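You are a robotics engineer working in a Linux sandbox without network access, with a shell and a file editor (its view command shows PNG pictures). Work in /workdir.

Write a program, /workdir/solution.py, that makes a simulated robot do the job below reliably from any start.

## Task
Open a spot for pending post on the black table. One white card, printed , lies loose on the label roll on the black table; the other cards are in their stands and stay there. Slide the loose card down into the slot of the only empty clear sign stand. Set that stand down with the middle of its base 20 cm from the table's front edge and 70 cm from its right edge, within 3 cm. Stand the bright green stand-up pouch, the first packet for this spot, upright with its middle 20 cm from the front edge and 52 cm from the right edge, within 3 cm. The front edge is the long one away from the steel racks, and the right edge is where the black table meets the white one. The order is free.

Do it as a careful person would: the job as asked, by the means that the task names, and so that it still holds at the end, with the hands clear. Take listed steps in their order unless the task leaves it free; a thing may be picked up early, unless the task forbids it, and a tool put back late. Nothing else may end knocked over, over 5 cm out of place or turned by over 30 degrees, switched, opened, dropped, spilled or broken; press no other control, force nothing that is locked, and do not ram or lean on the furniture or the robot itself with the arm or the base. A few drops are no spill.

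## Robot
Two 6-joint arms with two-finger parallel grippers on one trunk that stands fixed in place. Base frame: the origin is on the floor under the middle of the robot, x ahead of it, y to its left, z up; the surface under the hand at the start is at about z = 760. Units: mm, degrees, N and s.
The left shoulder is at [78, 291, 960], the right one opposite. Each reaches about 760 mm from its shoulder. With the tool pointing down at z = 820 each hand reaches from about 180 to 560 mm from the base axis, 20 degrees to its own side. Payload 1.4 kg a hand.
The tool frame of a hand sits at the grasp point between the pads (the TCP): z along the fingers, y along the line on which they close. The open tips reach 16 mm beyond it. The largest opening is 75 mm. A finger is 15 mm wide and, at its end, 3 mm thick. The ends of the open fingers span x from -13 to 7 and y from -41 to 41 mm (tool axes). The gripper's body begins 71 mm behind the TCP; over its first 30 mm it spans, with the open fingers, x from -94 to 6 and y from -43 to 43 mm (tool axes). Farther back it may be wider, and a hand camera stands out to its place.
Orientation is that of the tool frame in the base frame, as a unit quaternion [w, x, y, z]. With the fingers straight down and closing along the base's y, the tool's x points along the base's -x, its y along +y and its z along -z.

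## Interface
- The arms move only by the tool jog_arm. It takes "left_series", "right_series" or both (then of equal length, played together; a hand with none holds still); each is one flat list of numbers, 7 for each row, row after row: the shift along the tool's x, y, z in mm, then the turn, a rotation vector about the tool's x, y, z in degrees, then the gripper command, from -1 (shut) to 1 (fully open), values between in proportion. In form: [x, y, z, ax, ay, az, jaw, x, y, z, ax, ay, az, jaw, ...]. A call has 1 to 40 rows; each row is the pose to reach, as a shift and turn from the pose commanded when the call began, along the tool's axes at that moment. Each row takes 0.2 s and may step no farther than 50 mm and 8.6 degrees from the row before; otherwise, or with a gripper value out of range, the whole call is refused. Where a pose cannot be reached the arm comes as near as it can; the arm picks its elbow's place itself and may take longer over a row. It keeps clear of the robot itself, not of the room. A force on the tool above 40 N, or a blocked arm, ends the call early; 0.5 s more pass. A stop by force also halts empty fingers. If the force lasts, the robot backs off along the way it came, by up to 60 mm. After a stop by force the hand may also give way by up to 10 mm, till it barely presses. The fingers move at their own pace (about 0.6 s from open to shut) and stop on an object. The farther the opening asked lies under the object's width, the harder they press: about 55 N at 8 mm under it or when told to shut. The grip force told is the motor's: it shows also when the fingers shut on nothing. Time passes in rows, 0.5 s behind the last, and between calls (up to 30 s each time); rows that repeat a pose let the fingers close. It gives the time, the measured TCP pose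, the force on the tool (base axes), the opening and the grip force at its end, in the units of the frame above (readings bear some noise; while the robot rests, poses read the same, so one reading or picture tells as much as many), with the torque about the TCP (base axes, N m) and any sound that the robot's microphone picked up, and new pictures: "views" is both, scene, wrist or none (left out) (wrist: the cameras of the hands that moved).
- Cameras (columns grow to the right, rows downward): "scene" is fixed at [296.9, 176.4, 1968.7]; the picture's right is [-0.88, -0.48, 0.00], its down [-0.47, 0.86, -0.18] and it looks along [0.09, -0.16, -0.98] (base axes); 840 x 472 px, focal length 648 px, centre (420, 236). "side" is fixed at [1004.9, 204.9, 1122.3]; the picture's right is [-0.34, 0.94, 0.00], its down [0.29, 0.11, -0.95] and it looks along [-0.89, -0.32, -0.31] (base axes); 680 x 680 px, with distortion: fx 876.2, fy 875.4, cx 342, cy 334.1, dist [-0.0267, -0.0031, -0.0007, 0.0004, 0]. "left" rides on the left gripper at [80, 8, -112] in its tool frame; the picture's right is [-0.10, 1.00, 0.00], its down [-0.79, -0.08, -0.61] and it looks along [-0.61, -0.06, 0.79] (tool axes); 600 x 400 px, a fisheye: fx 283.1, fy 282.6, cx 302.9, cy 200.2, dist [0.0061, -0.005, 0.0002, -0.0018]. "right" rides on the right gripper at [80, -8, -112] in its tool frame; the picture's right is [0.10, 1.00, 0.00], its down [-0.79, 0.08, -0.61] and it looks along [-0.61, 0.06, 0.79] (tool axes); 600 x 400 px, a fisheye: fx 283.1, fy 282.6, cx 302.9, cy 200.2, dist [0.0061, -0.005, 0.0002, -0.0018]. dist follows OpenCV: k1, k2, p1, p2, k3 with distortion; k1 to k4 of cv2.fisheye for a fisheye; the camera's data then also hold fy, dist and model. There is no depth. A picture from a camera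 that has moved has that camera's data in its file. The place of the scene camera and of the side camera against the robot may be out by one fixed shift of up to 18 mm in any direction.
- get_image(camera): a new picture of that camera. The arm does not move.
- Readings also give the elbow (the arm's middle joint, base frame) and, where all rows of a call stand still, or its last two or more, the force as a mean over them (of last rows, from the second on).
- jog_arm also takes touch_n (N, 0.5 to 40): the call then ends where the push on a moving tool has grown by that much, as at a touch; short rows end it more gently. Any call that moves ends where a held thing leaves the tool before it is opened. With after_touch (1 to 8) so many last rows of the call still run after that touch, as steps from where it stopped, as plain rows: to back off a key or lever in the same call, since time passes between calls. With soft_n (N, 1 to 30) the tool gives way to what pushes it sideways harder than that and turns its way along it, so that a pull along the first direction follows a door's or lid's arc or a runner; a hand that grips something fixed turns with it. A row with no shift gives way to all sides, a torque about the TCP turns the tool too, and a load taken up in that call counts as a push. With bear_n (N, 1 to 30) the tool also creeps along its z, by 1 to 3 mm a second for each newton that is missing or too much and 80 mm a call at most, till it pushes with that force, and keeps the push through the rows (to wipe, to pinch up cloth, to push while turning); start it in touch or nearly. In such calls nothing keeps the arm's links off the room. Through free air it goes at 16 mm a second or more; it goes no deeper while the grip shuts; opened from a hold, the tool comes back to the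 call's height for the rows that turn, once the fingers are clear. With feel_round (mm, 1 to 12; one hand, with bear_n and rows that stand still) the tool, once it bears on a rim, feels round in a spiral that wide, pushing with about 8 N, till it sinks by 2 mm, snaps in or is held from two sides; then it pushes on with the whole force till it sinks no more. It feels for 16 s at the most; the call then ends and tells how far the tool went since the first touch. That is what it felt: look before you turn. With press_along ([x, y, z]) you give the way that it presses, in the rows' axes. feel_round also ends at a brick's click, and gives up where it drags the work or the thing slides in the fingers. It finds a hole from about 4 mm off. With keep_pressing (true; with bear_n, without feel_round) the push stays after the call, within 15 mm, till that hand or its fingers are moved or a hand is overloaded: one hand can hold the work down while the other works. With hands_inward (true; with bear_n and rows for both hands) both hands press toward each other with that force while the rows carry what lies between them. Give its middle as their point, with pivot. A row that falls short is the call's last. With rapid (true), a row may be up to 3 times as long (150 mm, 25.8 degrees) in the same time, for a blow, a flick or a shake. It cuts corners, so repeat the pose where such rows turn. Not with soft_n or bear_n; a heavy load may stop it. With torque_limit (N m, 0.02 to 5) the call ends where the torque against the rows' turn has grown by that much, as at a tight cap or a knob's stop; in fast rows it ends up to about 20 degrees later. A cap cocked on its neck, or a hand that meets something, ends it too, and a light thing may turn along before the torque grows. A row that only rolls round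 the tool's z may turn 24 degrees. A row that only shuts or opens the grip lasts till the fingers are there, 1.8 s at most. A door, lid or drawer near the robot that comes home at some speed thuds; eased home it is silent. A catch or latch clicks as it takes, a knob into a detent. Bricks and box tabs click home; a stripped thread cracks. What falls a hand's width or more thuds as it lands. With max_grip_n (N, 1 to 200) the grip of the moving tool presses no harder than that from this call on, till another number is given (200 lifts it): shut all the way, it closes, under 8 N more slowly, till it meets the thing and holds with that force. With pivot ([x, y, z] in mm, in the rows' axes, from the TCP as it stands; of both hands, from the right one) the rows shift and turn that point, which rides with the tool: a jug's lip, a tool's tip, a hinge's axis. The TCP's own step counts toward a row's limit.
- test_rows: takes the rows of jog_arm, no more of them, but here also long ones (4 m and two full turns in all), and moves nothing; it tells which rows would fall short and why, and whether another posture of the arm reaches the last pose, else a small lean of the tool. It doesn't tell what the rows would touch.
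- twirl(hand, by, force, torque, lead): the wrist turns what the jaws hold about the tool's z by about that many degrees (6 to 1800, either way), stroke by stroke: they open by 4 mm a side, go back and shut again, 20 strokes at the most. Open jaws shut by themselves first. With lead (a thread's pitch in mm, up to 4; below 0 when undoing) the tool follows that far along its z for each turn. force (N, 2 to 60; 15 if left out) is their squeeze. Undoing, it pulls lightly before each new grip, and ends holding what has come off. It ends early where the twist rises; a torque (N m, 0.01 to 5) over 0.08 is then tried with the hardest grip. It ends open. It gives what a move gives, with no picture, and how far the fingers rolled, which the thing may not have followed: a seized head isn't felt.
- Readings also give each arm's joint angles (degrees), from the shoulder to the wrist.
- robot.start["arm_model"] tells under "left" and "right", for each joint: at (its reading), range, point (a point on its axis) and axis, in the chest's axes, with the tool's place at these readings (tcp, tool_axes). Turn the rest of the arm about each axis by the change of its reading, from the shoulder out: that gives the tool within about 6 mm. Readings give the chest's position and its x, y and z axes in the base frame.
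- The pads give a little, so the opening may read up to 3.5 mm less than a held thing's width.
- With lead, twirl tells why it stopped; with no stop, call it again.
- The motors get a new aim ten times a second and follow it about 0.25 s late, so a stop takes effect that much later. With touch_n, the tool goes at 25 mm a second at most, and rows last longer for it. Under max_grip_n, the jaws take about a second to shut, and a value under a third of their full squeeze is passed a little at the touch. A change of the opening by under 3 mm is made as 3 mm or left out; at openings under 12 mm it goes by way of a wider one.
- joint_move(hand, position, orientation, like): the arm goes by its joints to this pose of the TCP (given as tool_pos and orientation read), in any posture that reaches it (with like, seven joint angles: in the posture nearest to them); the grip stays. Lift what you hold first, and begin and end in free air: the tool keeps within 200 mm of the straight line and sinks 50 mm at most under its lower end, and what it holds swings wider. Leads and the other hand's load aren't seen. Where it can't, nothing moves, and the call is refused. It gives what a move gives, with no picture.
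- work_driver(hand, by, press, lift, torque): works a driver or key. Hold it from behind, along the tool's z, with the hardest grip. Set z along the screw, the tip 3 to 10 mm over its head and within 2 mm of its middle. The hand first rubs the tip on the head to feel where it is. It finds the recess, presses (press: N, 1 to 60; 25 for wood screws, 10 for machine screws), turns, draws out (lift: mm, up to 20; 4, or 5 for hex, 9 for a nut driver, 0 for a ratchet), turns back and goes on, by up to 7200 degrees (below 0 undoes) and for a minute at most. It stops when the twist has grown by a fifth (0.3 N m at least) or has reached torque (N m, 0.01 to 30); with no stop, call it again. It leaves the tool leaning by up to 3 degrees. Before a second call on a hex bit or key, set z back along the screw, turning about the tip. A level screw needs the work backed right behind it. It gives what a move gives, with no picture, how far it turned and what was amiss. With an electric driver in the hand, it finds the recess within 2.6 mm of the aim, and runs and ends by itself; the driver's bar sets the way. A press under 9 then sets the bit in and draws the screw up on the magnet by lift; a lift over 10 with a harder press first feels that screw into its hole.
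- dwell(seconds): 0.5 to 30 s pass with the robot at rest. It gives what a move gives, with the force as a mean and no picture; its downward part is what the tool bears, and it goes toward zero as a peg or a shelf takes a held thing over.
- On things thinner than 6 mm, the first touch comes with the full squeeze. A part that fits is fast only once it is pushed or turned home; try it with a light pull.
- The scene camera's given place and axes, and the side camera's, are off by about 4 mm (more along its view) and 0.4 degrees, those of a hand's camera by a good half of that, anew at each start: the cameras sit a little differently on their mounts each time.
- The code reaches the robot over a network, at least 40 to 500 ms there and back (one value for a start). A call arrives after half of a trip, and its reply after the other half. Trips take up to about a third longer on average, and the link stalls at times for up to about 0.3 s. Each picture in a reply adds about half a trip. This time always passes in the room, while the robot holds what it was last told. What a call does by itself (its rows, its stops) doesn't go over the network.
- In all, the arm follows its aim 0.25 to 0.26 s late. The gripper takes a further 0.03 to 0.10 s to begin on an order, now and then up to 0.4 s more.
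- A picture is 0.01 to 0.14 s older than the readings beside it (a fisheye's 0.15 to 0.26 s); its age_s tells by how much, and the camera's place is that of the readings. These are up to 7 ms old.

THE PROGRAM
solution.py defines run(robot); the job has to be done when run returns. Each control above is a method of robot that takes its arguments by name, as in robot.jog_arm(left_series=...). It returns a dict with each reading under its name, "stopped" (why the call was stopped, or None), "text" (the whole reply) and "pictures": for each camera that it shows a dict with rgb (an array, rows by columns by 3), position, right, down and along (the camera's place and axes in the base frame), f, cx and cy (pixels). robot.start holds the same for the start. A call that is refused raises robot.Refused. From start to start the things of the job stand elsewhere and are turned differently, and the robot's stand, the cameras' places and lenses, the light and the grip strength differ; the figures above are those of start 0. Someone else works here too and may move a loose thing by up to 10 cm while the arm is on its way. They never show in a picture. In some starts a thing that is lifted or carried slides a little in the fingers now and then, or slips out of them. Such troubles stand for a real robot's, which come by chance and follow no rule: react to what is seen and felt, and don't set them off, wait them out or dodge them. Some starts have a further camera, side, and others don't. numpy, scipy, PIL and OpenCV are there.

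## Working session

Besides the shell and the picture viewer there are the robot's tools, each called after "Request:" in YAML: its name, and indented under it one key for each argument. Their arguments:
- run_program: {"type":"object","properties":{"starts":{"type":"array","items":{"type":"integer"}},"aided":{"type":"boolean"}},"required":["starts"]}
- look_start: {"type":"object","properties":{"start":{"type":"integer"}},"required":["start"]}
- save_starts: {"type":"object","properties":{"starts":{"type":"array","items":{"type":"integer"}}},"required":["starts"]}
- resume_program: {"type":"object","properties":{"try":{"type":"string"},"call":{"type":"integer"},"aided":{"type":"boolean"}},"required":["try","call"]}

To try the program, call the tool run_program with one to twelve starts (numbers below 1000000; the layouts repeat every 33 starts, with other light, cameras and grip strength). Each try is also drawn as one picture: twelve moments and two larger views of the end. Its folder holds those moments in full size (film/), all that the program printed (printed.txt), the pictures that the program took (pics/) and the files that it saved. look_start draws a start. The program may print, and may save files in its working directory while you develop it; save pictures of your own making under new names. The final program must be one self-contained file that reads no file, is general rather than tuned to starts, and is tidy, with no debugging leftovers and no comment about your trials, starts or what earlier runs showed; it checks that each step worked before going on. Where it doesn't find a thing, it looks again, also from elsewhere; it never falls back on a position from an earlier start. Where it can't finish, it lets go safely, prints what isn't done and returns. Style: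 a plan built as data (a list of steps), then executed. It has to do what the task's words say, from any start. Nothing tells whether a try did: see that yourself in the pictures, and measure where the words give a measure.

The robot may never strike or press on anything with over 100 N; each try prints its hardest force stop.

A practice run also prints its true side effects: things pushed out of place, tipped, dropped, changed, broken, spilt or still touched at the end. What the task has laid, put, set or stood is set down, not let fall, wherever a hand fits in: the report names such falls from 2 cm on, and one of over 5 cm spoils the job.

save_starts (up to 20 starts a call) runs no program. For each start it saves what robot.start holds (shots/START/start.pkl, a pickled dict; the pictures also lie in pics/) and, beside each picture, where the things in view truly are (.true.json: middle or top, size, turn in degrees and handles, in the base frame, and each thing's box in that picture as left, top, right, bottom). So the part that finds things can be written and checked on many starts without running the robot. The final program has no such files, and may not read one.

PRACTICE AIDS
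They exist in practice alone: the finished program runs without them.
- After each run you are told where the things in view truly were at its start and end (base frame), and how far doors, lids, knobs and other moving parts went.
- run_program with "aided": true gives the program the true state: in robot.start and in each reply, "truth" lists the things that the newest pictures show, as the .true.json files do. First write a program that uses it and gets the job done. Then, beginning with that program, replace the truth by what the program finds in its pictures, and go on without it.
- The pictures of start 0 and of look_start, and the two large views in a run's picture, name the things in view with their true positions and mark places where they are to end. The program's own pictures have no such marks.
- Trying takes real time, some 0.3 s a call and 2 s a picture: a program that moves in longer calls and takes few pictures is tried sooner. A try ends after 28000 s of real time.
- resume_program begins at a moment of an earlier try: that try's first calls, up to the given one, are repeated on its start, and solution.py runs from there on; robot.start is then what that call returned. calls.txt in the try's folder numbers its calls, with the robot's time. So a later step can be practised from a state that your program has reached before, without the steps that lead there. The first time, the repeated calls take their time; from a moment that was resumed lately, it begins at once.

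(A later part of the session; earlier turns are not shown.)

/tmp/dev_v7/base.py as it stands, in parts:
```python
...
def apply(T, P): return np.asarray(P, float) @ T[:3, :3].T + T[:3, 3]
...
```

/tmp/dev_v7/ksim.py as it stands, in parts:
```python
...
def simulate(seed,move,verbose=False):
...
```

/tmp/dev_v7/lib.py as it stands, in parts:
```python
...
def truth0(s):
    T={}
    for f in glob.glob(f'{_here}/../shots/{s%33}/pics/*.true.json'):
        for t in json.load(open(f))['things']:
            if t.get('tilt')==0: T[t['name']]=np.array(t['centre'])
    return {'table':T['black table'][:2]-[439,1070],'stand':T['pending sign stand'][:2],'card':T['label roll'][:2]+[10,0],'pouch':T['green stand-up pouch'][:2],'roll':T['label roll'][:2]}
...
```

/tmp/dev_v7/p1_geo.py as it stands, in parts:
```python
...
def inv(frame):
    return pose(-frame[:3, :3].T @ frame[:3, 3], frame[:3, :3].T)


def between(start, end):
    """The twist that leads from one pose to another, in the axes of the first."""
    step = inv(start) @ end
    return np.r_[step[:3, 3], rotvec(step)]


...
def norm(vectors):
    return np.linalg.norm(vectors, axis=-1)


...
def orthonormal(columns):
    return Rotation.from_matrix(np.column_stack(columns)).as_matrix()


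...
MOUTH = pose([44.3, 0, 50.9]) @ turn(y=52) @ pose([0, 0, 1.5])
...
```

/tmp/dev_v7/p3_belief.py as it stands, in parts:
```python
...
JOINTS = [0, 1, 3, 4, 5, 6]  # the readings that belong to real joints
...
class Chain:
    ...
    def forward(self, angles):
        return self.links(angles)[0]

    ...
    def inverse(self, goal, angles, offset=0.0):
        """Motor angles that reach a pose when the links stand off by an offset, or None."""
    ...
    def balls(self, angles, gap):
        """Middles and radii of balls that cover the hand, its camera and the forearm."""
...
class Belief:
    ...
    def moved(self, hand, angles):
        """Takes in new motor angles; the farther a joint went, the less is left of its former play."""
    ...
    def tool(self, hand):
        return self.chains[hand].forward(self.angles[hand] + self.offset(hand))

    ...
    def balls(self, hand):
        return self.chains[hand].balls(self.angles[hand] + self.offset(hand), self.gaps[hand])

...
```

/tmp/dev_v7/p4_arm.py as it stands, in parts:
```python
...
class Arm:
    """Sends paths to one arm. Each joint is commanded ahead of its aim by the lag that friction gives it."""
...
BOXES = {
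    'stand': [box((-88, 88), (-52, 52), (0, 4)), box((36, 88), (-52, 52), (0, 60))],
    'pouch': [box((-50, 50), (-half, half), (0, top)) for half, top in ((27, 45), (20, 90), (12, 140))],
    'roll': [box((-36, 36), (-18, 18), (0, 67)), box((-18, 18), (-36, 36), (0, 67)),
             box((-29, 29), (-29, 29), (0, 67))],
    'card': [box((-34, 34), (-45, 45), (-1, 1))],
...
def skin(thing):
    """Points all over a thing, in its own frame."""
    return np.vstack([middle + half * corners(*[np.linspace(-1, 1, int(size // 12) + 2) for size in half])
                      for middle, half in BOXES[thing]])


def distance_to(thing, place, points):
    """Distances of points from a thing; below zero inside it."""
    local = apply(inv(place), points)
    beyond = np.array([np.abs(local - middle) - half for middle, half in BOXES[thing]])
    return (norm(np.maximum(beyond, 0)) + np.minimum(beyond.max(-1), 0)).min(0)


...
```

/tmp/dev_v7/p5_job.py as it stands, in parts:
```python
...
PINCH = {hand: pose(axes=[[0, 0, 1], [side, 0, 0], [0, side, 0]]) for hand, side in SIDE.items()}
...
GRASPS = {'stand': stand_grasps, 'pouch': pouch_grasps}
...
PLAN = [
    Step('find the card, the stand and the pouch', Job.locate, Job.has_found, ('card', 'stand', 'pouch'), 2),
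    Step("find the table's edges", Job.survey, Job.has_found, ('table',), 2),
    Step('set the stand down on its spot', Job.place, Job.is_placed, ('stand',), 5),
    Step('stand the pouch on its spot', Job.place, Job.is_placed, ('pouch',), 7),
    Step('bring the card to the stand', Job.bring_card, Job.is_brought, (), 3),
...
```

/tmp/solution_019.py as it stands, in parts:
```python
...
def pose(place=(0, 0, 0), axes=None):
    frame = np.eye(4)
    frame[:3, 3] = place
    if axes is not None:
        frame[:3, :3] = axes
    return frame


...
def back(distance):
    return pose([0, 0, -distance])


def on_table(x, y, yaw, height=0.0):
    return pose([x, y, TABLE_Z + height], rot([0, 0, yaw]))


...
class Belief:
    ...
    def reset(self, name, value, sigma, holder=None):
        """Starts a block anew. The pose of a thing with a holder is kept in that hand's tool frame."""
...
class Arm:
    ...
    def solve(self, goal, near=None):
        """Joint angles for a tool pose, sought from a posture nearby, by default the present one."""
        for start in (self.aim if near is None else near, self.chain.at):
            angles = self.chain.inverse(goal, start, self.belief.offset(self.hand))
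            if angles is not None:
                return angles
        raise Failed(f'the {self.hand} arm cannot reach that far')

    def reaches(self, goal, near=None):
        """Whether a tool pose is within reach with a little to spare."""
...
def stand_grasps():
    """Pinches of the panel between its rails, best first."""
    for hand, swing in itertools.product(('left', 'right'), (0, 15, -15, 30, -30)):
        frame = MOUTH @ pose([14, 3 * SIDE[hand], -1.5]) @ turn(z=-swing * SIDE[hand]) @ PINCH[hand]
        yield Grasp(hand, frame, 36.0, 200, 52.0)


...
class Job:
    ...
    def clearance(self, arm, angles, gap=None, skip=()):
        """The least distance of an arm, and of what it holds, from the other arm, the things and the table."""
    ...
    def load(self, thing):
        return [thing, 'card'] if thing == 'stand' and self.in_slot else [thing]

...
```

View /tmp/m.png

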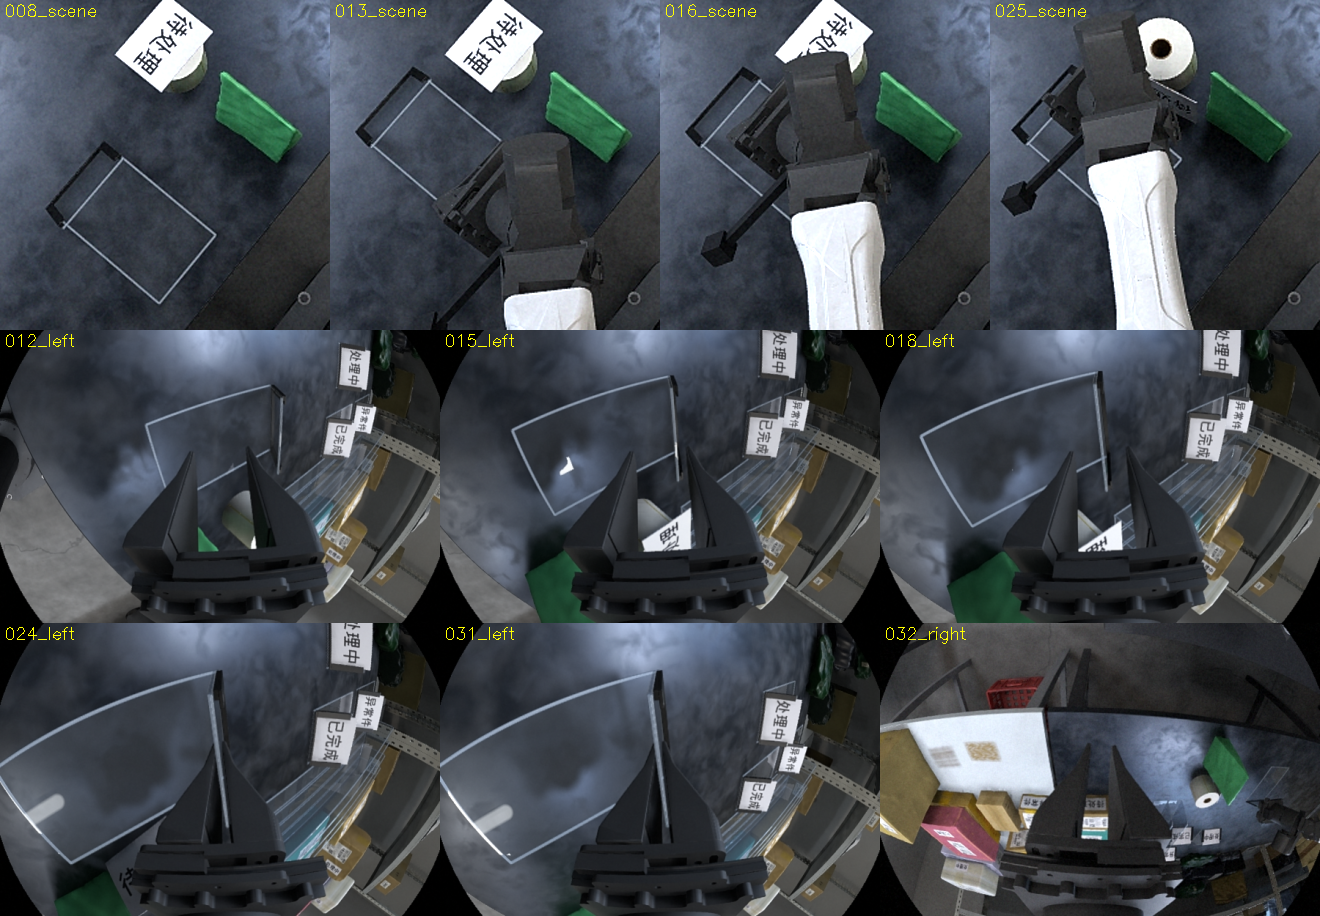

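```bash
cd /workdir && cat > solution.py <<'EOF'
def run(robot):
    s = robot.start
    for cam in ('side', 'scene', 'left'):
        r = robot.get_image(camera=cam)
        if cam == 'side':
            print([(t['name'], t.get('centre'), t.get('yaw'), t.get('tilt')) for t in r['truth'] if t['name'] in ('status card', 'label roll', 'pending sign stand')])
    r = robot.dwell(seconds=0.5)
    print(r['left_tool_pos'], r['left_orientation'], r['left_finger_gap'], r['left_joint angles'])
EOF
```

```text
(no output)
```

Request:
resume_program:
  try: "020_start101"
  call: 17
  aided: true

```text
start 101: the program ran to its end; ended at 21 s after 4 calls; force stops 0; side effects: card pending is still touched; picture: runs/021_start101/film.png
truly, at the start (base frame, mm): status card middle [560.0, -120.0, 828.0], turned 90.0 degrees; pending sign stand slot top [551.0, 59.0, 767.0], turned 90.0 degrees; pending sign stand middle [469.0, 59.0, 786.0], turned 90.0 degrees; black table middle [779.0, 530.0, 380.0], turned -90.0 degrees; green stand-up pouch middle [425.0, -124.0, 830.0], turned -90.0 degrees; label roll middle [550.0, -120.0, 793.0], turned -90.0 degrees
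truly, at the end (base frame, mm): status card middle [521.0, -83.0, 794.0], turned 12.0 degrees; pending sign stand slot top [630.0, 6.0, 767.0], turned 90.0 degrees; pending sign stand middle [548.0, 7.0, 786.0], turned 90.0 degrees; black table middle [779.0, 530.0, 380.0], turned -90.0 degrees; green stand-up pouch middle [425.0, -124.0, 830.0], turned -90.0 degrees; label roll middle [550.0, -120.0, 793.0], turned -90.0 degrees; status card middle [838.0, -85.0, 793.0], turned -90.0 degrees; status card middle [873.0, 80.0, 793.0], turned -90.0 degrees; done sign stand middle [899.0, -85.0, 786.0], turned -90.0 degrees; in-progress sign stand middle [934.0, 80.0, 786.0], turned -90.0 degrees; spare lane divider middle [915.0, -175.0, 805.0], turned -90.0 degrees; spare lane divider middle [915.0, -225.0, 805.0], turned -90.0 degrees; spare lane divider middle [915.0, -275.0, 805.0], turned -90.0 degrees; status card middle [1038.0, -85.0, 793.0], turned -90.0 degrees
[('status card', [521.0, -83.0, 794.0], 12.0, 80), ('pending sign stand', [548.0, 7.0, 786.0], 90.0, 0), ('label roll', [550.0, -120.0, 793.0], -90.0, 0), ('status card', [838.0, -85.0, 793.0], -90.0, 52), ('status card', [873.0, 80.0, 793.0], -90.0, 52), ('status card', [1038.0, -85.0, 793.0], -90.0, 52)]
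[608.3, 17.4, 803.3] [0.203, 0.689, 0.654, 0.237] 35.8 [36.5, 72.7, 0.0, 40.2, 37.5, 112.1, -62.4]
```

Request:
resume_program:
  try: "020_start101"
  call: 19
  aided: true

```text
start 101: the program ran to its end; ended at 23 s after 4 calls; force stops 0; side effects: stand pending is still touched; picture: runs/022_start101/film.png
truly, at the start (base frame, mm): status card middle [560.0, -120.0, 828.0], turned 90.0 degrees; pending sign stand slot top [551.0, 59.0, 767.0], turned 90.0 degrees; pending sign stand middle [469.0, 59.0, 786.0], turned 90.0 degrees; black table middle [779.0, 530.0, 380.0], turned -90.0 degrees; green stand-up pouch middle [425.0, -124.0, 830.0], turned -90.0 degrees; label roll middle [550.0, -120.0, 793.0], turned -90.0 degrees
truly, at the end (base frame, mm): status card middle [521.0, -83.0, 794.0], turned 12.0 degrees; pending sign stand slot top [631.0, 6.0, 767.0], turned 89.0 degrees; pending sign stand middle [549.0, 7.0, 786.0], turned 89.0 degrees; black table middle [779.0, 530.0, 380.0], turned -90.0 degrees; green stand-up pouch middle [425.0, -124.0, 830.0], turned -90.0 degrees; label roll middle [550.0, -120.0, 793.0], turned -90.0 degrees; status card middle [838.0, -85.0, 793.0], turned -90.0 degrees; status card middle [873.0, 80.0, 793.0], turned -90.0 degrees; done sign stand middle [899.0, -85.0, 786.0], turned -90.0 degrees; in-progress sign stand middle [934.0, 80.0, 786.0], turned -90.0 degrees; spare lane divider middle [915.0, -175.0, 805.0], turned -90.0 degrees; spare lane divider middle [915.0, -225.0, 805.0], turned -90.0 degrees; spare lane divider middle [915.0, -275.0, 805.0], turned -90.0 degrees; status card middle [1038.0, -85.0, 793.0], turned -90.0 degrees
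[('status card', [521.0, -83.0, 794.0], 12.0, 80), ('pending sign stand', [549.0, 7.0, 786.0], 89.0, 0), ('label roll', [550.0, -120.0, 793.0], -90.0, 0), ('status card', [838.0, -85.0, 793.0], -90.0, 52), ('status card', [873.0, 80.0, 793.0], -90.0, 52), ('status card', [1038.0, -85.0, 793.0], -90.0, 52)]
[608.3, 17.3, 803.0] [0.203, 0.689, 0.654, 0.236] 2.5 [36.4, 72.7, 0.0, 40.2, 37.5, 111.9, -62.4]
```

```bash
cd /workdir && cp /tmp/solution_019.py solution.py && cd dev && cat > /tmp/c1.py <<'EOF'
import sys; sys.path.insert(0,'/workdir/dev')
from lib import *
st=pickle.load(open('../shots/2/start.pkl','rb'))
class Rob: start=st; calls=[]
j=Job(Rob()); B=j.belief
for n,v in dict(stand=on_table(548,7,0),card=on_table(560,-120,0,67.5),roll=on_table(550,-120,0),pouch=on_table(425,-124,0)).items(): B.reset(n,v,np.ones(6))
target=on_table(540,160,0)
for g in stand_grasps():
    arm=j.arms[g.hand]
    tools=[B['stand']@g.frame@back(g.approach+a) for a in (-30,25)]+[pose([4,0,l])@p@g.frame for p in (B['stand'],target) for l in (-4,29)]
    ok=[arm.reaches(t,arm.chain.at) for t in tools]
    print(g.hand,[round(j.clearance(arm,arm.solve(t,arm.chain.at),g.gap,['stand']),1) if o else None for t,o in zip(tools,ok)])
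EOF
python3 /tmp/c1.py; rm -f /tmp/m.png; python3 - <<'EOF'
import cv2,glob,numpy as np
f=sorted(glob.glob('/workdir/runs/021_start101/pics/*side.png'))[-1]; g=sorted(glob.glob('/workdir/runs/022_start101/pics/*side.png'))[-1]
print(f,g,cv2.imread(f).shape)
cv2.imwrite('/tmp/m.png',cv2.convertScaleAbs(np.hstack([cv2.imread(f),cv2.imread(g)]),alpha=1.5))
EOF
```

```text
left [np.float64(5.4), np.float64(26.8), np.float64(-9.8), np.float64(16.9), np.float64(11.5), np.float64(44.5)]
left [np.float64(30.5), np.float64(65.8), np.float64(11.4), np.float64(36.7), np.float64(11.5), np.float64(44.5)]
left [None, None, None, None, np.float64(11.9), np.float64(44.9)]
left [np.float64(31.0), np.float64(68.6), np.float64(12.0), np.float64(45.0), np.float64(12.0), np.float64(45.0)]
left [None, None, None, None, np.float64(12.8), np.float64(45.8)]
right [np.float64(23.0), np.float64(7.3), np.float64(11.5), np.float64(32.9), None, None]
right [np.float64(29.5), np.float64(13.2), np.float64(11.5), np.float64(44.5), None, None]
right [None, None, None, None, None, None]
right [np.float64(7.6), np.float64(24.3), np.float64(-11.4), np.float64(21.6), None, None]
right [None, None, None, None, None, None]
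/workdir/runs/021_start101/pics/022_side.png /workdir/runs/022_start101/pics/024_side.png (680, 680, 3)
```

View /tmp/m.png

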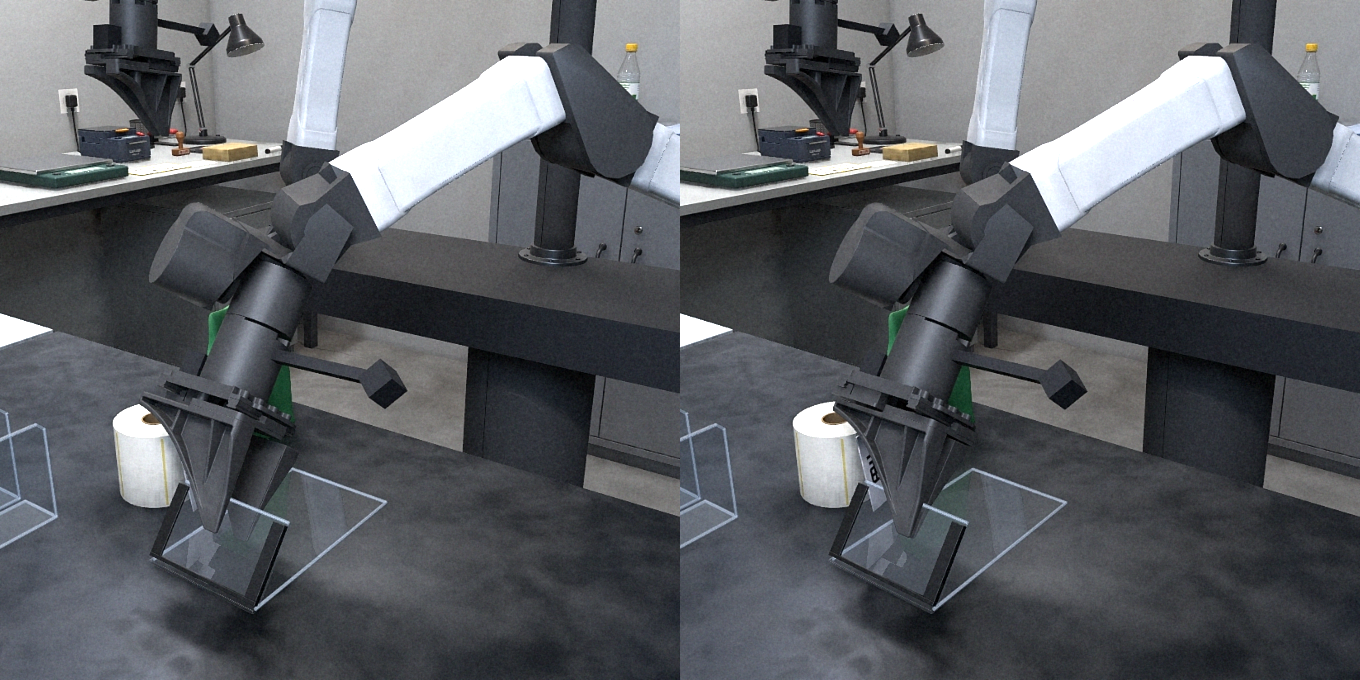

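```bash
cd /workdir/dev && cat ../runs/020_start101/pics/012_left.json | tr -d ' \n' | cut -c1-700; echo; cat lib.py debug.py tail.py; ls ../shots | tr '\n' ' '; ls ../runs/014_start101
```

```text
{"position":[414.4,131.8,950.0],"right":[0.7983,-0.1566,0.5816],"down":[-0.45,-0.7967,0.4034],"along":[0.4001,-0.5838,-0.7065],"f":283.1,"cx":302.9,"cy":200.2,"fy":282.6,"dist":[0.0061,-0.005,0.0002,-0.0018],"model":"fisheye","age_s":0.196}

import os
os.environ["OMP_NUM_THREADS"]=os.environ["OPENBLAS_NUM_THREADS"]="1"
_here=os.path.dirname(os.path.abspath(__file__))
for _f in ('p1_geo','debug','p2_vis','p3_belief','p4_arm','p5_job'):
    if os.path.exists(f'{_here}/{_f}.py'): exec(compile(open(f'{_here}/{_f}.py').read(),_f+'.py','exec'))
import pickle,json,glob,sys,time
def montage(ims,nc,f='/tmp/m.png',sc=1):
    H=max(i.shape[0] for i in ims);W=max(i.shape[1] for i in ims)
    ims=[np.pad(i,((0,H-i.shape[0]),(0,W-i.shape[1]),(0,0))) for i in ims]
    while len(ims)%nc: ims.append(ims[0]*0)
    m=np.vstack([np.hstack(ims[i:i+nc]) for i in range(0,len(ims),nc)])
    cv2.imwrite(f,m if sc==1 else cv2.resize(m,None,fx=sc,fy=sc,interpolation=cv2.INTER_AREA))
def label(im,t):
    im=np.ascontiguousarray(im); cv2.putText(im,str(t),(5,18),0,.6,(0,255,255),2); return im
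def truth0(s):
    T={}
    for f in glob.glob(f'{_here}/../shots/{s%33}/pics/*.true.json'):
        for t in json.load(open(f))['things']:
            if t.get('tilt')==0: T[t['name']]=np.array(t['centre'])
    return {'table':T['black table'][:2]-[439,1070],'stand':T['pending sign stand'][:2],'card':T['label roll'][:2]+[10,0],'pouch':T['green stand-up pouch'][:2],'roll':T['label roll'][:2]}
class Replay:
    class Refused(Exception): pass
    def __init__(s,run,stop=None): s.start,s.calls=pickle.load(open(f'{_here}/../runs/{run}/rec.pkl','rb'))[:2]; s.i=0; s.stop=stop or len(s.calls)
    def __getattr__(s,name):
        def call(**kw):
            if s.i>=s.stop: raise KeyboardInterrupt
            n,k,r=s.calls[s.i]; s.i+=1
            assert n==name and k.get('camera')==kw.get('camera'),(s.i,n,name)
            if isinstance(r,str): raise s.Refused(r)
            return r
        return call
def rectify(view,camera,frame,xs,ys):
    g=corners(xs,ys,[0]).reshape(len(xs),len(ys),3); px=view.project(apply(inv(camera)@frame,g)).astype(np.float32)
    return (255*(cv2.remap(view.rgb[:,:,::-1].copy(),px,None,cv2.INTER_CUBIC)/255.)**.7).astype(np.uint8)
import pickle as _pickle, os as _os, time as _time
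np.set_printoptions(precision=2, suppress=True, linewidth=170)
class _Debug:
    fits = []; keep = False; lines = []; last = (0, 0, 0, 0)
    def fit(self, view, thing, fit):
        if self.keep: self.fits.append((view, thing, fit, getattr(view, 'last', None) if fit.score else None))
        self.last = (thing, view.camera, round(fit.score, 2), round(fit.surprise, 1))
    def log(self, *a):
        self.lines.append(' '.join(f'{x:.2f}' if isinstance(x, (float, np.floating)) else str(x) for x in a))
        if self.keep == 'echo': print(self.lines[-1])
    def draw(self, view, sc=1, best=True):
        im = (255 * (view.rgb[:, :, ::-1] / 255.) ** .7).astype(np.uint8)
        im = cv2.resize(im, None, fx=sc, fy=sc, interpolation=cv2.INTER_CUBIC)
        cs, _ = cv2.findContours((view.clear > .5).astype(np.uint8), cv2.RETR_LIST, cv2.CHAIN_APPROX_NONE)
        cv2.drawContours(im, [(c * sc).astype(np.int32) for c in cs], -1, (255, 120, 0), 1)
        top = {}
        for v, thing, fit, last in self.fits:
            if v.rgb is view.rgb and last is not None and (thing not in top or fit.score >= top[thing][0].score): top[thing] = (fit, last)
        for k, (thing, (fit, (px, n, sh, found, inl, state))) in enumerate(top.items()):
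            good = np.zeros(len(px), bool); good[np.flatnonzero(found)[inl]] = True
            for p, g in zip(px, good): cv2.circle(im, tuple(int(x) for x in ((p + .5) * sc - .5) * 16), 16 if sc > 1 else 10, (0, 255, 0) if g else (0, 0, 255), -1, cv2.LINE_AA, 4)
            cv2.putText(im, f'{thing} {fit.score:.2f} n{norm(state):.1f}', (5, 36 + 16 * k), 0, .5, (0, 255, 255), 1)
        return im
DEBUG = _Debug()
_NAMES = {'stand': 'pending sign stand', 'pouch': 'green stand-up pouch', 'card': 'status card', 'roll': 'label roll', 'table': 'black table'}
def _true(thing):
    c = [t for t in (DEBUG.truth or []) if t['name'] == _NAMES[thing] and (thing != 'card' or t['centre'][0] < 700)]
    return (c[0]['centre'], c[0].get('yaw'), c[0].get('tilt')) if c else ''
def _seen(job, view, thing, score):
    b = job.belief
    DEBUG.log('see', view.camera, thing, float(score), f'n{DEBUG.last[3]}', *((b[thing][:3, 3].round(1), heading(b[thing])) if thing in b.values else ()), _true(thing))
def _side(job):
    if SIDE_PICTURES:
        DEBUG.truth = job.robot.get_image(camera='side').get('truth'); DEBUG.log('side', *[f'{t} {_true(t)}' for t in ('card', 'stand', 'pouch', 'roll')] if DEBUG.truth else ())
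DEBUG.snaps = {}
DEBUG.seen, DEBUG.side, DEBUG.truth = _seen, _side, None
SIDE_PICTURES = True
DEBUG.events = []; DEBUG.depth = 0
def _wrap(name):
    f = getattr(Belief, name)
    def g(self, *a, **k):
        if not DEBUG.depth: DEBUG.events.append((name, [('view', x.index, dict(self.gaps)) if isinstance(x, View) else x for x in a], k, {n: (type(v).__name__, dict(vars(v))) for n, v in self.shapes.items()}))
        DEBUG.depth += 1
        try: return f(self, *a, **k)
        finally: DEBUG.depth -= 1
    setattr(Belief, name, g)
for _n in ('reset', 'loosen', 'moved', 'observe', 'find'): _wrap(_n)
class _Rec:
    def __init__(s, robot): s._r = robot; s.start = robot.start; s.Refused = robot.Refused; s.calls = []
    def __getattr__(s, name):
        def call(**kw):
            try: r = getattr(s._r, name)(**kw)
            except s.Refused as e:
                s.calls.append((name, kw, str(e))); DEBUG.log('REFUSED', name, e); raise
            s.calls.append((name, kw, r))
            if name == 'get_image': DEBUG.log(f'[{len(s.calls)}] {kw["camera"]}')
            return r
        return call
_run = run
def run(robot):
    import traceback
    rec = _Rec(robot)
    try: _run(rec)
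    except Exception: DEBUG.log(traceback.format_exc()); print('CRASH', traceback.format_exc()[-300:])
    open('log.txt', 'w').write('\n'.join(DEBUG.lines) + '\n'); _pickle.dump((robot.start, rec.calls), open('rec.pkl', 'wb'))
    _pickle.dump(DEBUG.snaps, open('snaps.pkl', 'wb')); _pickle.dump(DEBUG.events[7:], open('events.pkl', 'wb'))
0 1 10 11 12 13 14 15 16 17 18 19 2 20 21 22 23 24 25 26 27 28 29 3 30 31 32 33 34 35 36 37 38 39 4 5 6 7 8 9 calls.txt
events.pkl
film
film.png
log.txt
pics
printed.txt
rec.pkl
snaps.pkl
solution.py
```

```bash
cd /workdir/dev && cat > repic.py <<'EOF'
# replay an unaided run from its pictures: repic.py RUN START_PKL LAST_PICTURE
from lib import *
run_,sp,last=sys.argv[1],sys.argv[2],int(sys.argv[3])
st=pickle.load(open(sp,'rb')); st=st[0] if isinstance(st,tuple) else st
pics=sorted((int(os.path.basename(f).split('_')[0]),f) for f in glob.glob(f'../runs/{run_}/pics/*.png')); pics=[p for p in pics if p[0]]
def load(f):
    d=json.load(open(f[:-3]+'json')); d['rgb']=cv2.imread(f)[:,:,::-1].copy(); return d
cam=lambda d:pose(d['position'],orthonormal([d['right'],d['down'],d['along']]))
class Rob:
    start=st; calls=[]
    class Refused(Exception): pass
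    def get_image(s,camera):
        n,f=pics.pop(0)
        if n>last: raise KeyboardInterrupt
        assert camera in f,(camera,f); print('--',n,camera); return {'pictures':{camera:load(f)}}
def follow(self,path,gap=None,**o):
    mount=inv(self.chain.forward(np.array(st[self.hand+'_joint angles'])[JOINTS]))@cam(st['pictures'][self.hand])
    nxt=[f for n,f in pics if self.hand in f]; q=self.chain.inverse(cam(load(nxt[0]))@inv(mount),path[-1]) if nxt else None
    if q is None or np.abs(q-path[-1]).max()>4: q=path[-1]
    if gap is not None: self.belief.gaps[self.hand]=gap
    self.aim=path[-1]; self.belief.moved(self.hand,q); print('   move',self.hand,self.tool[:3,3],q-path[-1])
def grip(self,gap,**o): self.belief.gaps[self.hand]=max(gap,2.5)
Arm.follow,Arm.grip=follow,grip
cg=Job.choose_grasp
def choose(self,thing,target):
    g=cg(self,thing,target); arm=self.arms[g.hand]
    print('CHOSE',g.hand,between(MOUTH@PINCH[g.hand],g.frame),self.clearance(arm,arm.solve(self.belief[thing]@g.frame),g.gap,[thing]),{t:self.belief[t][:2,3] for t in BOXES if t in self.belief}); return g
Job.choose_grasp=choose
DEBUG.keep='echo'; DEBUG.side=lambda j:None
try: run(Rob())
except KeyboardInterrupt: pass
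EOF
python3 repic.py 020_start101 ../runs/014_start101/rec.pkl 25 2>&1 | cut -c1-260
```

```text
STEP find the card, the stand and the pouch
   move left [ 224.25  439.53 1030.81] [ 0.01 -0.29  0.05  0.08  0.07  0.11]
   move right [ 224.22 -440.95 1031.51] [-0.32 -0.26 -0.14  0.04 -0.02 -0.13]
-- 6 scene
see scene card 0.83 n3.3g1 [ 561.8 -129.4  827.5] -0.10 
see scene stand 0.98 n1.0 [471.6  51.1 760. ] -0.08 
see scene pouch 0.91 n3.1g2 [ 427.3 -133.7  760. ] -3.22 
see scene roll 0.44 n0.6 [ 562.6 -128.8  760. ] 0.00 
STEP find the table's edges
-- 7 right
see right pouch 0.91 n2.9 [ 432.5 -127.6  760. ] -0.85 
-- 8 scene
see right table 1.00 n1.2 [ 342.2 -549.   760. ] -0.17 
see right card 0.87 n1.3 [ 560.9 -125.4  827.5] -0.06 
see right roll 0.15 n0.5 [ 562.6 -128.8  760. ] 0.00 
-- 9 left
see left stand 1.00 n1.5 [470.8  50.4 760. ] -0.10 
see left pouch 1.00 n0.8 [ 427.1 -134.5  760. ] -0.12 
see left card 0.43 n0.7 [ 561.7 -129.6  827.5] -0.03 
see left roll 0.88 n0.9 [ 551.9 -129.8  760. ] -0.00 
STEP set the stand down on its spot
miss stand [-71.36 -96.15]
CHOSE left [ 3.  -1.5 14.   0.   0.   0. ] 15.46228952783622 {'stand': array([471.88,  50.45]), 'pouch': array([ 428.49, -134.08]), 'roll': array([ 551.93, -129.76]), 'card': array([ 563.  , -129.22])}
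   move left [478.47  53.49 855.  ] [ 0.11 -0.18  0.65 -0.4  -0.19 -0.24]
-- 12 left
-- 13 scene
see scene card 1.00 n0.6 [ 562.8 -129.1  827.5] -0.03 
see scene pouch 0.98 n1.4 [ 428.3 -133.9  760. ] -0.49 
see scene roll 0.41 n0.4 [ 551.8 -129.7  760. ] -0.00 
see left stand 1.00 n4.2g2 [545.   15.1 760. ] -0.60 
CHOSE left [ 3.  -1.5 14.   0.   0.   0. ] 7.743098147879735 {'stand': array([544.98,  15.08]), 'pouch': array([ 431.18, -134.12]), 'roll': array([ 555.36, -130.72]), 'card': array([ 565.72, -129.62])}
   move left [555.88  20.78 855.4 ] [-0.38  0.04  0.3  -0.59 -0.09 -0.13]
-- 15 left
-- 16 scene
see scene card 1.00 n0.5 [ 565.6 -129.6  827.5] -0.10 
see scene pouch 0.94 n1.3g2 [ 430.8 -134.8  760. ] -1.80 
see scene roll 0.28 n0.2 [ 555.3 -130.7  760. ] -0.00 
see left stand 1.00 n1.4 [560.4   6.5 760. ] -0.52 
   move left [581.86   8.3  842.5 ] [ 0.04  0.33 -1.07  0.79  0.03  0.43]
-- 18 left
see left stand 1.00 n0.6 [560.7   5.6 760. ] -0.56 
   move left [613.71   8.16 800.  ] [0. 0. 0. 0. 0. 0.]
   move left [612.48   9.03 821.31] [-0.13  0.45 -0.28  0.59 -0.63 -0.36]
-- 24 left
see left stand 0.99 n1.3 [558.   10.4 782.2] -1.05 
-- 25 scene
see scene pouch 0.58 n0.8 [ 431.4 -133.7  760. ] -1.80 
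see scene roll 0.28 n0.2 [ 557.1 -130.3  760. ] -0.00 
route 18.00 [[561.0, 6.0, -1.0], [543.0, 147.0, -0.0]]
   move left [611.05  33.41 825.69] [0. 0. 0. 0. 0. 0.]
   move left [605.83  75.79 825.69] [0. 0. 0. 0. 0. 0.]
   move left [600.61 118.18 825.69] [0. 0. 0. 0. 0. 0.]
   move left [596.26 147.64 827.02] [ 0.   -0.24  0.09  0.32  0.29  0.03]
```

```bash
cd /workdir/dev; cat > /tmp/g1.py <<'EOF'
import sys; sys.path.insert(0,'/workdir/dev')
from lib import *
import collections
C=collections.Counter()
for r in sorted(glob.glob('../runs/01[2-8]_start*')):
    st,calls=pickle.load(open(r+'/rec.pkl','rb'))[:2]; T=truth0(int(r.split('start')[1])); last=None; out=[]
    for n,k,rep in calls:
        if isinstance(rep,str): continue
        for t in rep.get('truth') or []:
            if t['name']=='pending sign stand' and 'centre' in t: last=t
        if n=='jog_arm' and 'max_grip_n' in k:
            h='left' if 'left_series' in k else 'right'; w,x,y,z=rep[h+'_orientation']; R=Rotation.from_quat([x,y,z,w]).as_matrix()
            if not out:
                out.append((h,round(np.degrees(np.arcsin(-R[1,2]))/15)*15)); d=np.array(last['centre'][:2])-T['stand']
                if norm(d)>15:
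                    P=apply(on_table(*last['centre'][:2],last['yaw']-90),skin('stand'))
                    print(r[8:],d,out,'gap card',distance_to('card',on_table(*T['card'],0,60),P).min().round(),'roll',distance_to('roll',on_table(*T['roll'],0),P).min().round(),'pouch',distance_to('pouch',on_table(*T['pouch'],0),P).min().round(),'front',P[:,0].min().round()-T['table'][0])
            elif k['max_grip_n']==12 and len(out)==1: out.append((h,round(np.degrees(np.arcsin(R[0,2]))/9)*9))
    for i,o in enumerate(out): C[i,o]+=1
print(sorted(C.items()))
EOF
python3 /tmp/g1.py; cat > /tmp/c2.py <<'EOF'
import sys; sys.path.insert(0,'/workdir/dev')
import ksim
from lib import *
cg=Job.choose_grasp
def choose(self,thing,target):
    g=cg(self,thing,target); arm=self.arms[g.hand]; B=self.belief
    k=[i for i,x in enumerate(GRASPS[thing]()) if x.hand==g.hand and np.allclose(x.frame,g.frame)][0]
    o=[]
    for p in (B[thing],target):
        P,r=arm.balls(arm.solve(pose([4,0,-4])@p@g.frame,arm.chain.at),g.gap)
        o.append(' '.join(f'{t[0]}{(distance_to(t,B[t],P)-r).min():.0f}' for t in ('card','stand','pouch') if t!=thing))
    print(thing,k,o,end='\n' if thing=='pouch' else ' ',file=sys.stderr); return g
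Job.choose_grasp=choose
del PLAN[4:]
for s in range(33): ksim.simulate(s,None)
EOF
python3 /tmp/c2.py
```

```text
012_start19 [30. 51.] [('left', 0)] gap card 119.0 roll 127.0 pouch 123.0 front 88.0
012_start20 [85. -1.] [('left', 0)] gap card 52.0 roll 61.0 pouch 157.0 front 127.0
013_start17 [76. -3.] [('left', 0)] gap card 73.0 roll 70.0 pouch 137.0 front 172.0
013_start21 [ 98. -11.] [('left', 0)] gap card 57.0 roll 66.0 pouch 89.0 front 110.0
014_start37 [ 73. -46.] [('left', 30)] gap card 4.0 roll 11.0 pouch 27.0 front 134.0
014_start40 [-70.   7.] [('left', 0)] gap card 60.0 roll 70.0 pouch 148.0 front -8.0
015_start505 [ 65. -23.] [('left', 15)] gap card 26.0 roll 36.0 pouch 42.0 front 114.0
016_start1003 [68. 25.] [('left', 0)] gap card 105.0 roll 115.0 pouch 225.0 front 80.0
016_start1006 [56. 70.] [('left', 0)] gap card 139.0 roll 148.0 pouch 223.0 front 71.0
016_start1007 [95. 23.] [('left', 15)] gap card 102.0 roll 95.0 pouch 164.0 front 192.0
016_start1011 [24. 76.] [('left', 0)] gap card 142.0 roll 151.0 pouch 176.0 front 35.0
017_start1015 [-47. -72.] [('left', 0)] gap card 1.0 roll 10.0 pouch 55.0 front 13.0
017_start1016 [-16. -58.] [('left', 0)] gap card 12.0 roll 11.0 pouch 111.0 front -2.0
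017_start1020 [66. 79.] [('left', 0)] gap card 157.0 roll 165.0 pouch 269.0 front 102.0
018_start1006 [ 90. -16.] [('left', 0)] gap card 52.0 roll 61.0 pouch 138.0 front 104.0
[((0, ('left', -15)), 1), ((0, ('left', 0)), 71), ((0, ('left', 15)), 2), ((0, ('left', 30)), 1), ((1, ('left', 27)), 3), ((1, ('right', 9)), 27), ((1, ('right', 18)), 23), ((1, ('right', 27)), 15), ((1, ('right', 36)), 5)]stand 0 ['c53 p47', 'c143 p151'] pouch 4 ['c75 s191', 'c21 s100']
stand 0 ['c46 p43', 'c143 p153'] pouch 0 ['c73 s192', 'c21 s98']
stand 0 ['c52 p67', 'c143 p174'] pouch 12 ['c95 s212', 'c22 s101']
stand 0 ['c31 p25', 'c143 p155'] pouch 0 ['c79 s192', 'c21 s98']
stand 0 ['c26 p37', 'c143 p173'] pouch 14 ['c80 s214', 'c22 s101']
stand 0 ['c61 p62', 'c143 p186'] pouch 0 ['c78 s223', 'c21 s98']
stand 0 ['c50 p78', 'c143 p199'] pouch 4 ['c71 s238', 'c21 s100']
stand 0 ['c27 p103', 'c143 p238'] pouch 4 ['c76 s276', 'c21 s100']
stand 0 ['c26 p65', 'c143 p203'] pouch 12 ['c91 s241', 'c22 s101']
stand 0 ['c60 p29', 'c143 p183'] pouch 12 ['c132 s216', 'c22 s101']
stand 0 ['c27 p29', 'c143 p168'] pouch 12 ['c103 s205', 'c22 s101']
stand 0 ['c25 p84', 'c143 p226'] pouch 0 ['c85 s261', 'c21 s98']
stand 0 ['c58 p129', 'c143 p254'] pouch 0 ['c105 s285', 'c21 s98']
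stand 0 ['c64 p160', 'c143 p268'] pouch 0 ['c89 s303', 'c21 s98']
stand 0 ['c58 p99', 'c143 p239'] pouch 0 ['c101 s271', 'c21 s98']
stand 0 ['c34 p61', 'c143 p200'] pouch 12 ['c104 s237', 'c22 s101']
stand 0 ['c54 p115', 'c143 p235'] pouch 0 ['c85 s270', 'c21 s98']
stand 0 ['c23 p102', 'c143 p221'] pouch 16 ['c74 s261', 'c24 s101']
stand 0 ['c51 p70', 'c143 p208'] pouch 0 ['c80 s244', 'c21 s98']
stand 0 ['c39 p38', 'c143 p154'] pouch 0 ['c59 s195', 'c21 s98']
stand 0 ['c31 p120', 'c143 p249'] pouch 4 ['c49 s288', 'c21 s100']
stand 0 ['c55 p63', 'c143 p193'] pouch 0 ['c97 s225', 'c21 s98']
stand 0 ['c49 p152', 'c143 p258'] pouch 4 ['c56 s297', 'c21 s100']
stand 0 ['c19 p125', 'c143 p248'] pouch 4 ['c48 s287', 'c21 s100']
stand 0 ['c55 p115', 'c143 p261'] pouch 4 ['c103 s296', 'c21 s100']
stand 0 ['c46 p91', 'c143 p201'] pouch 4 ['c78 s239', 'c21 s100']
stand 0 ['c45 p129', 'c143 p271'] pouch 0 ['c96 s304', 'c21 s98']
stand 0 ['c68 p93', 'c143 p210'] pouch 12 ['c115 s245', 'c22 s101']
stand 0 ['c44 p117', 'c143 p224'] pouch 4 ['c70 s263', 'c21 s100']
stand 0 ['c47 p136', 'c143 p244'] pouch 4 ['c70 s282', 'c21 s100']
stand 0 ['c49 p153', 'c143 p261'] pouch 4 ['c72 s299', 'c21 s100']
stand 0 ['c42 p64', 'c143 p188'] pouch 0 ['c69 s226', 'c21 s98']
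stand 0 ['c52 p149', 'c143 p253'] pouch 16 ['c88 s292', 'c24 s101']
```

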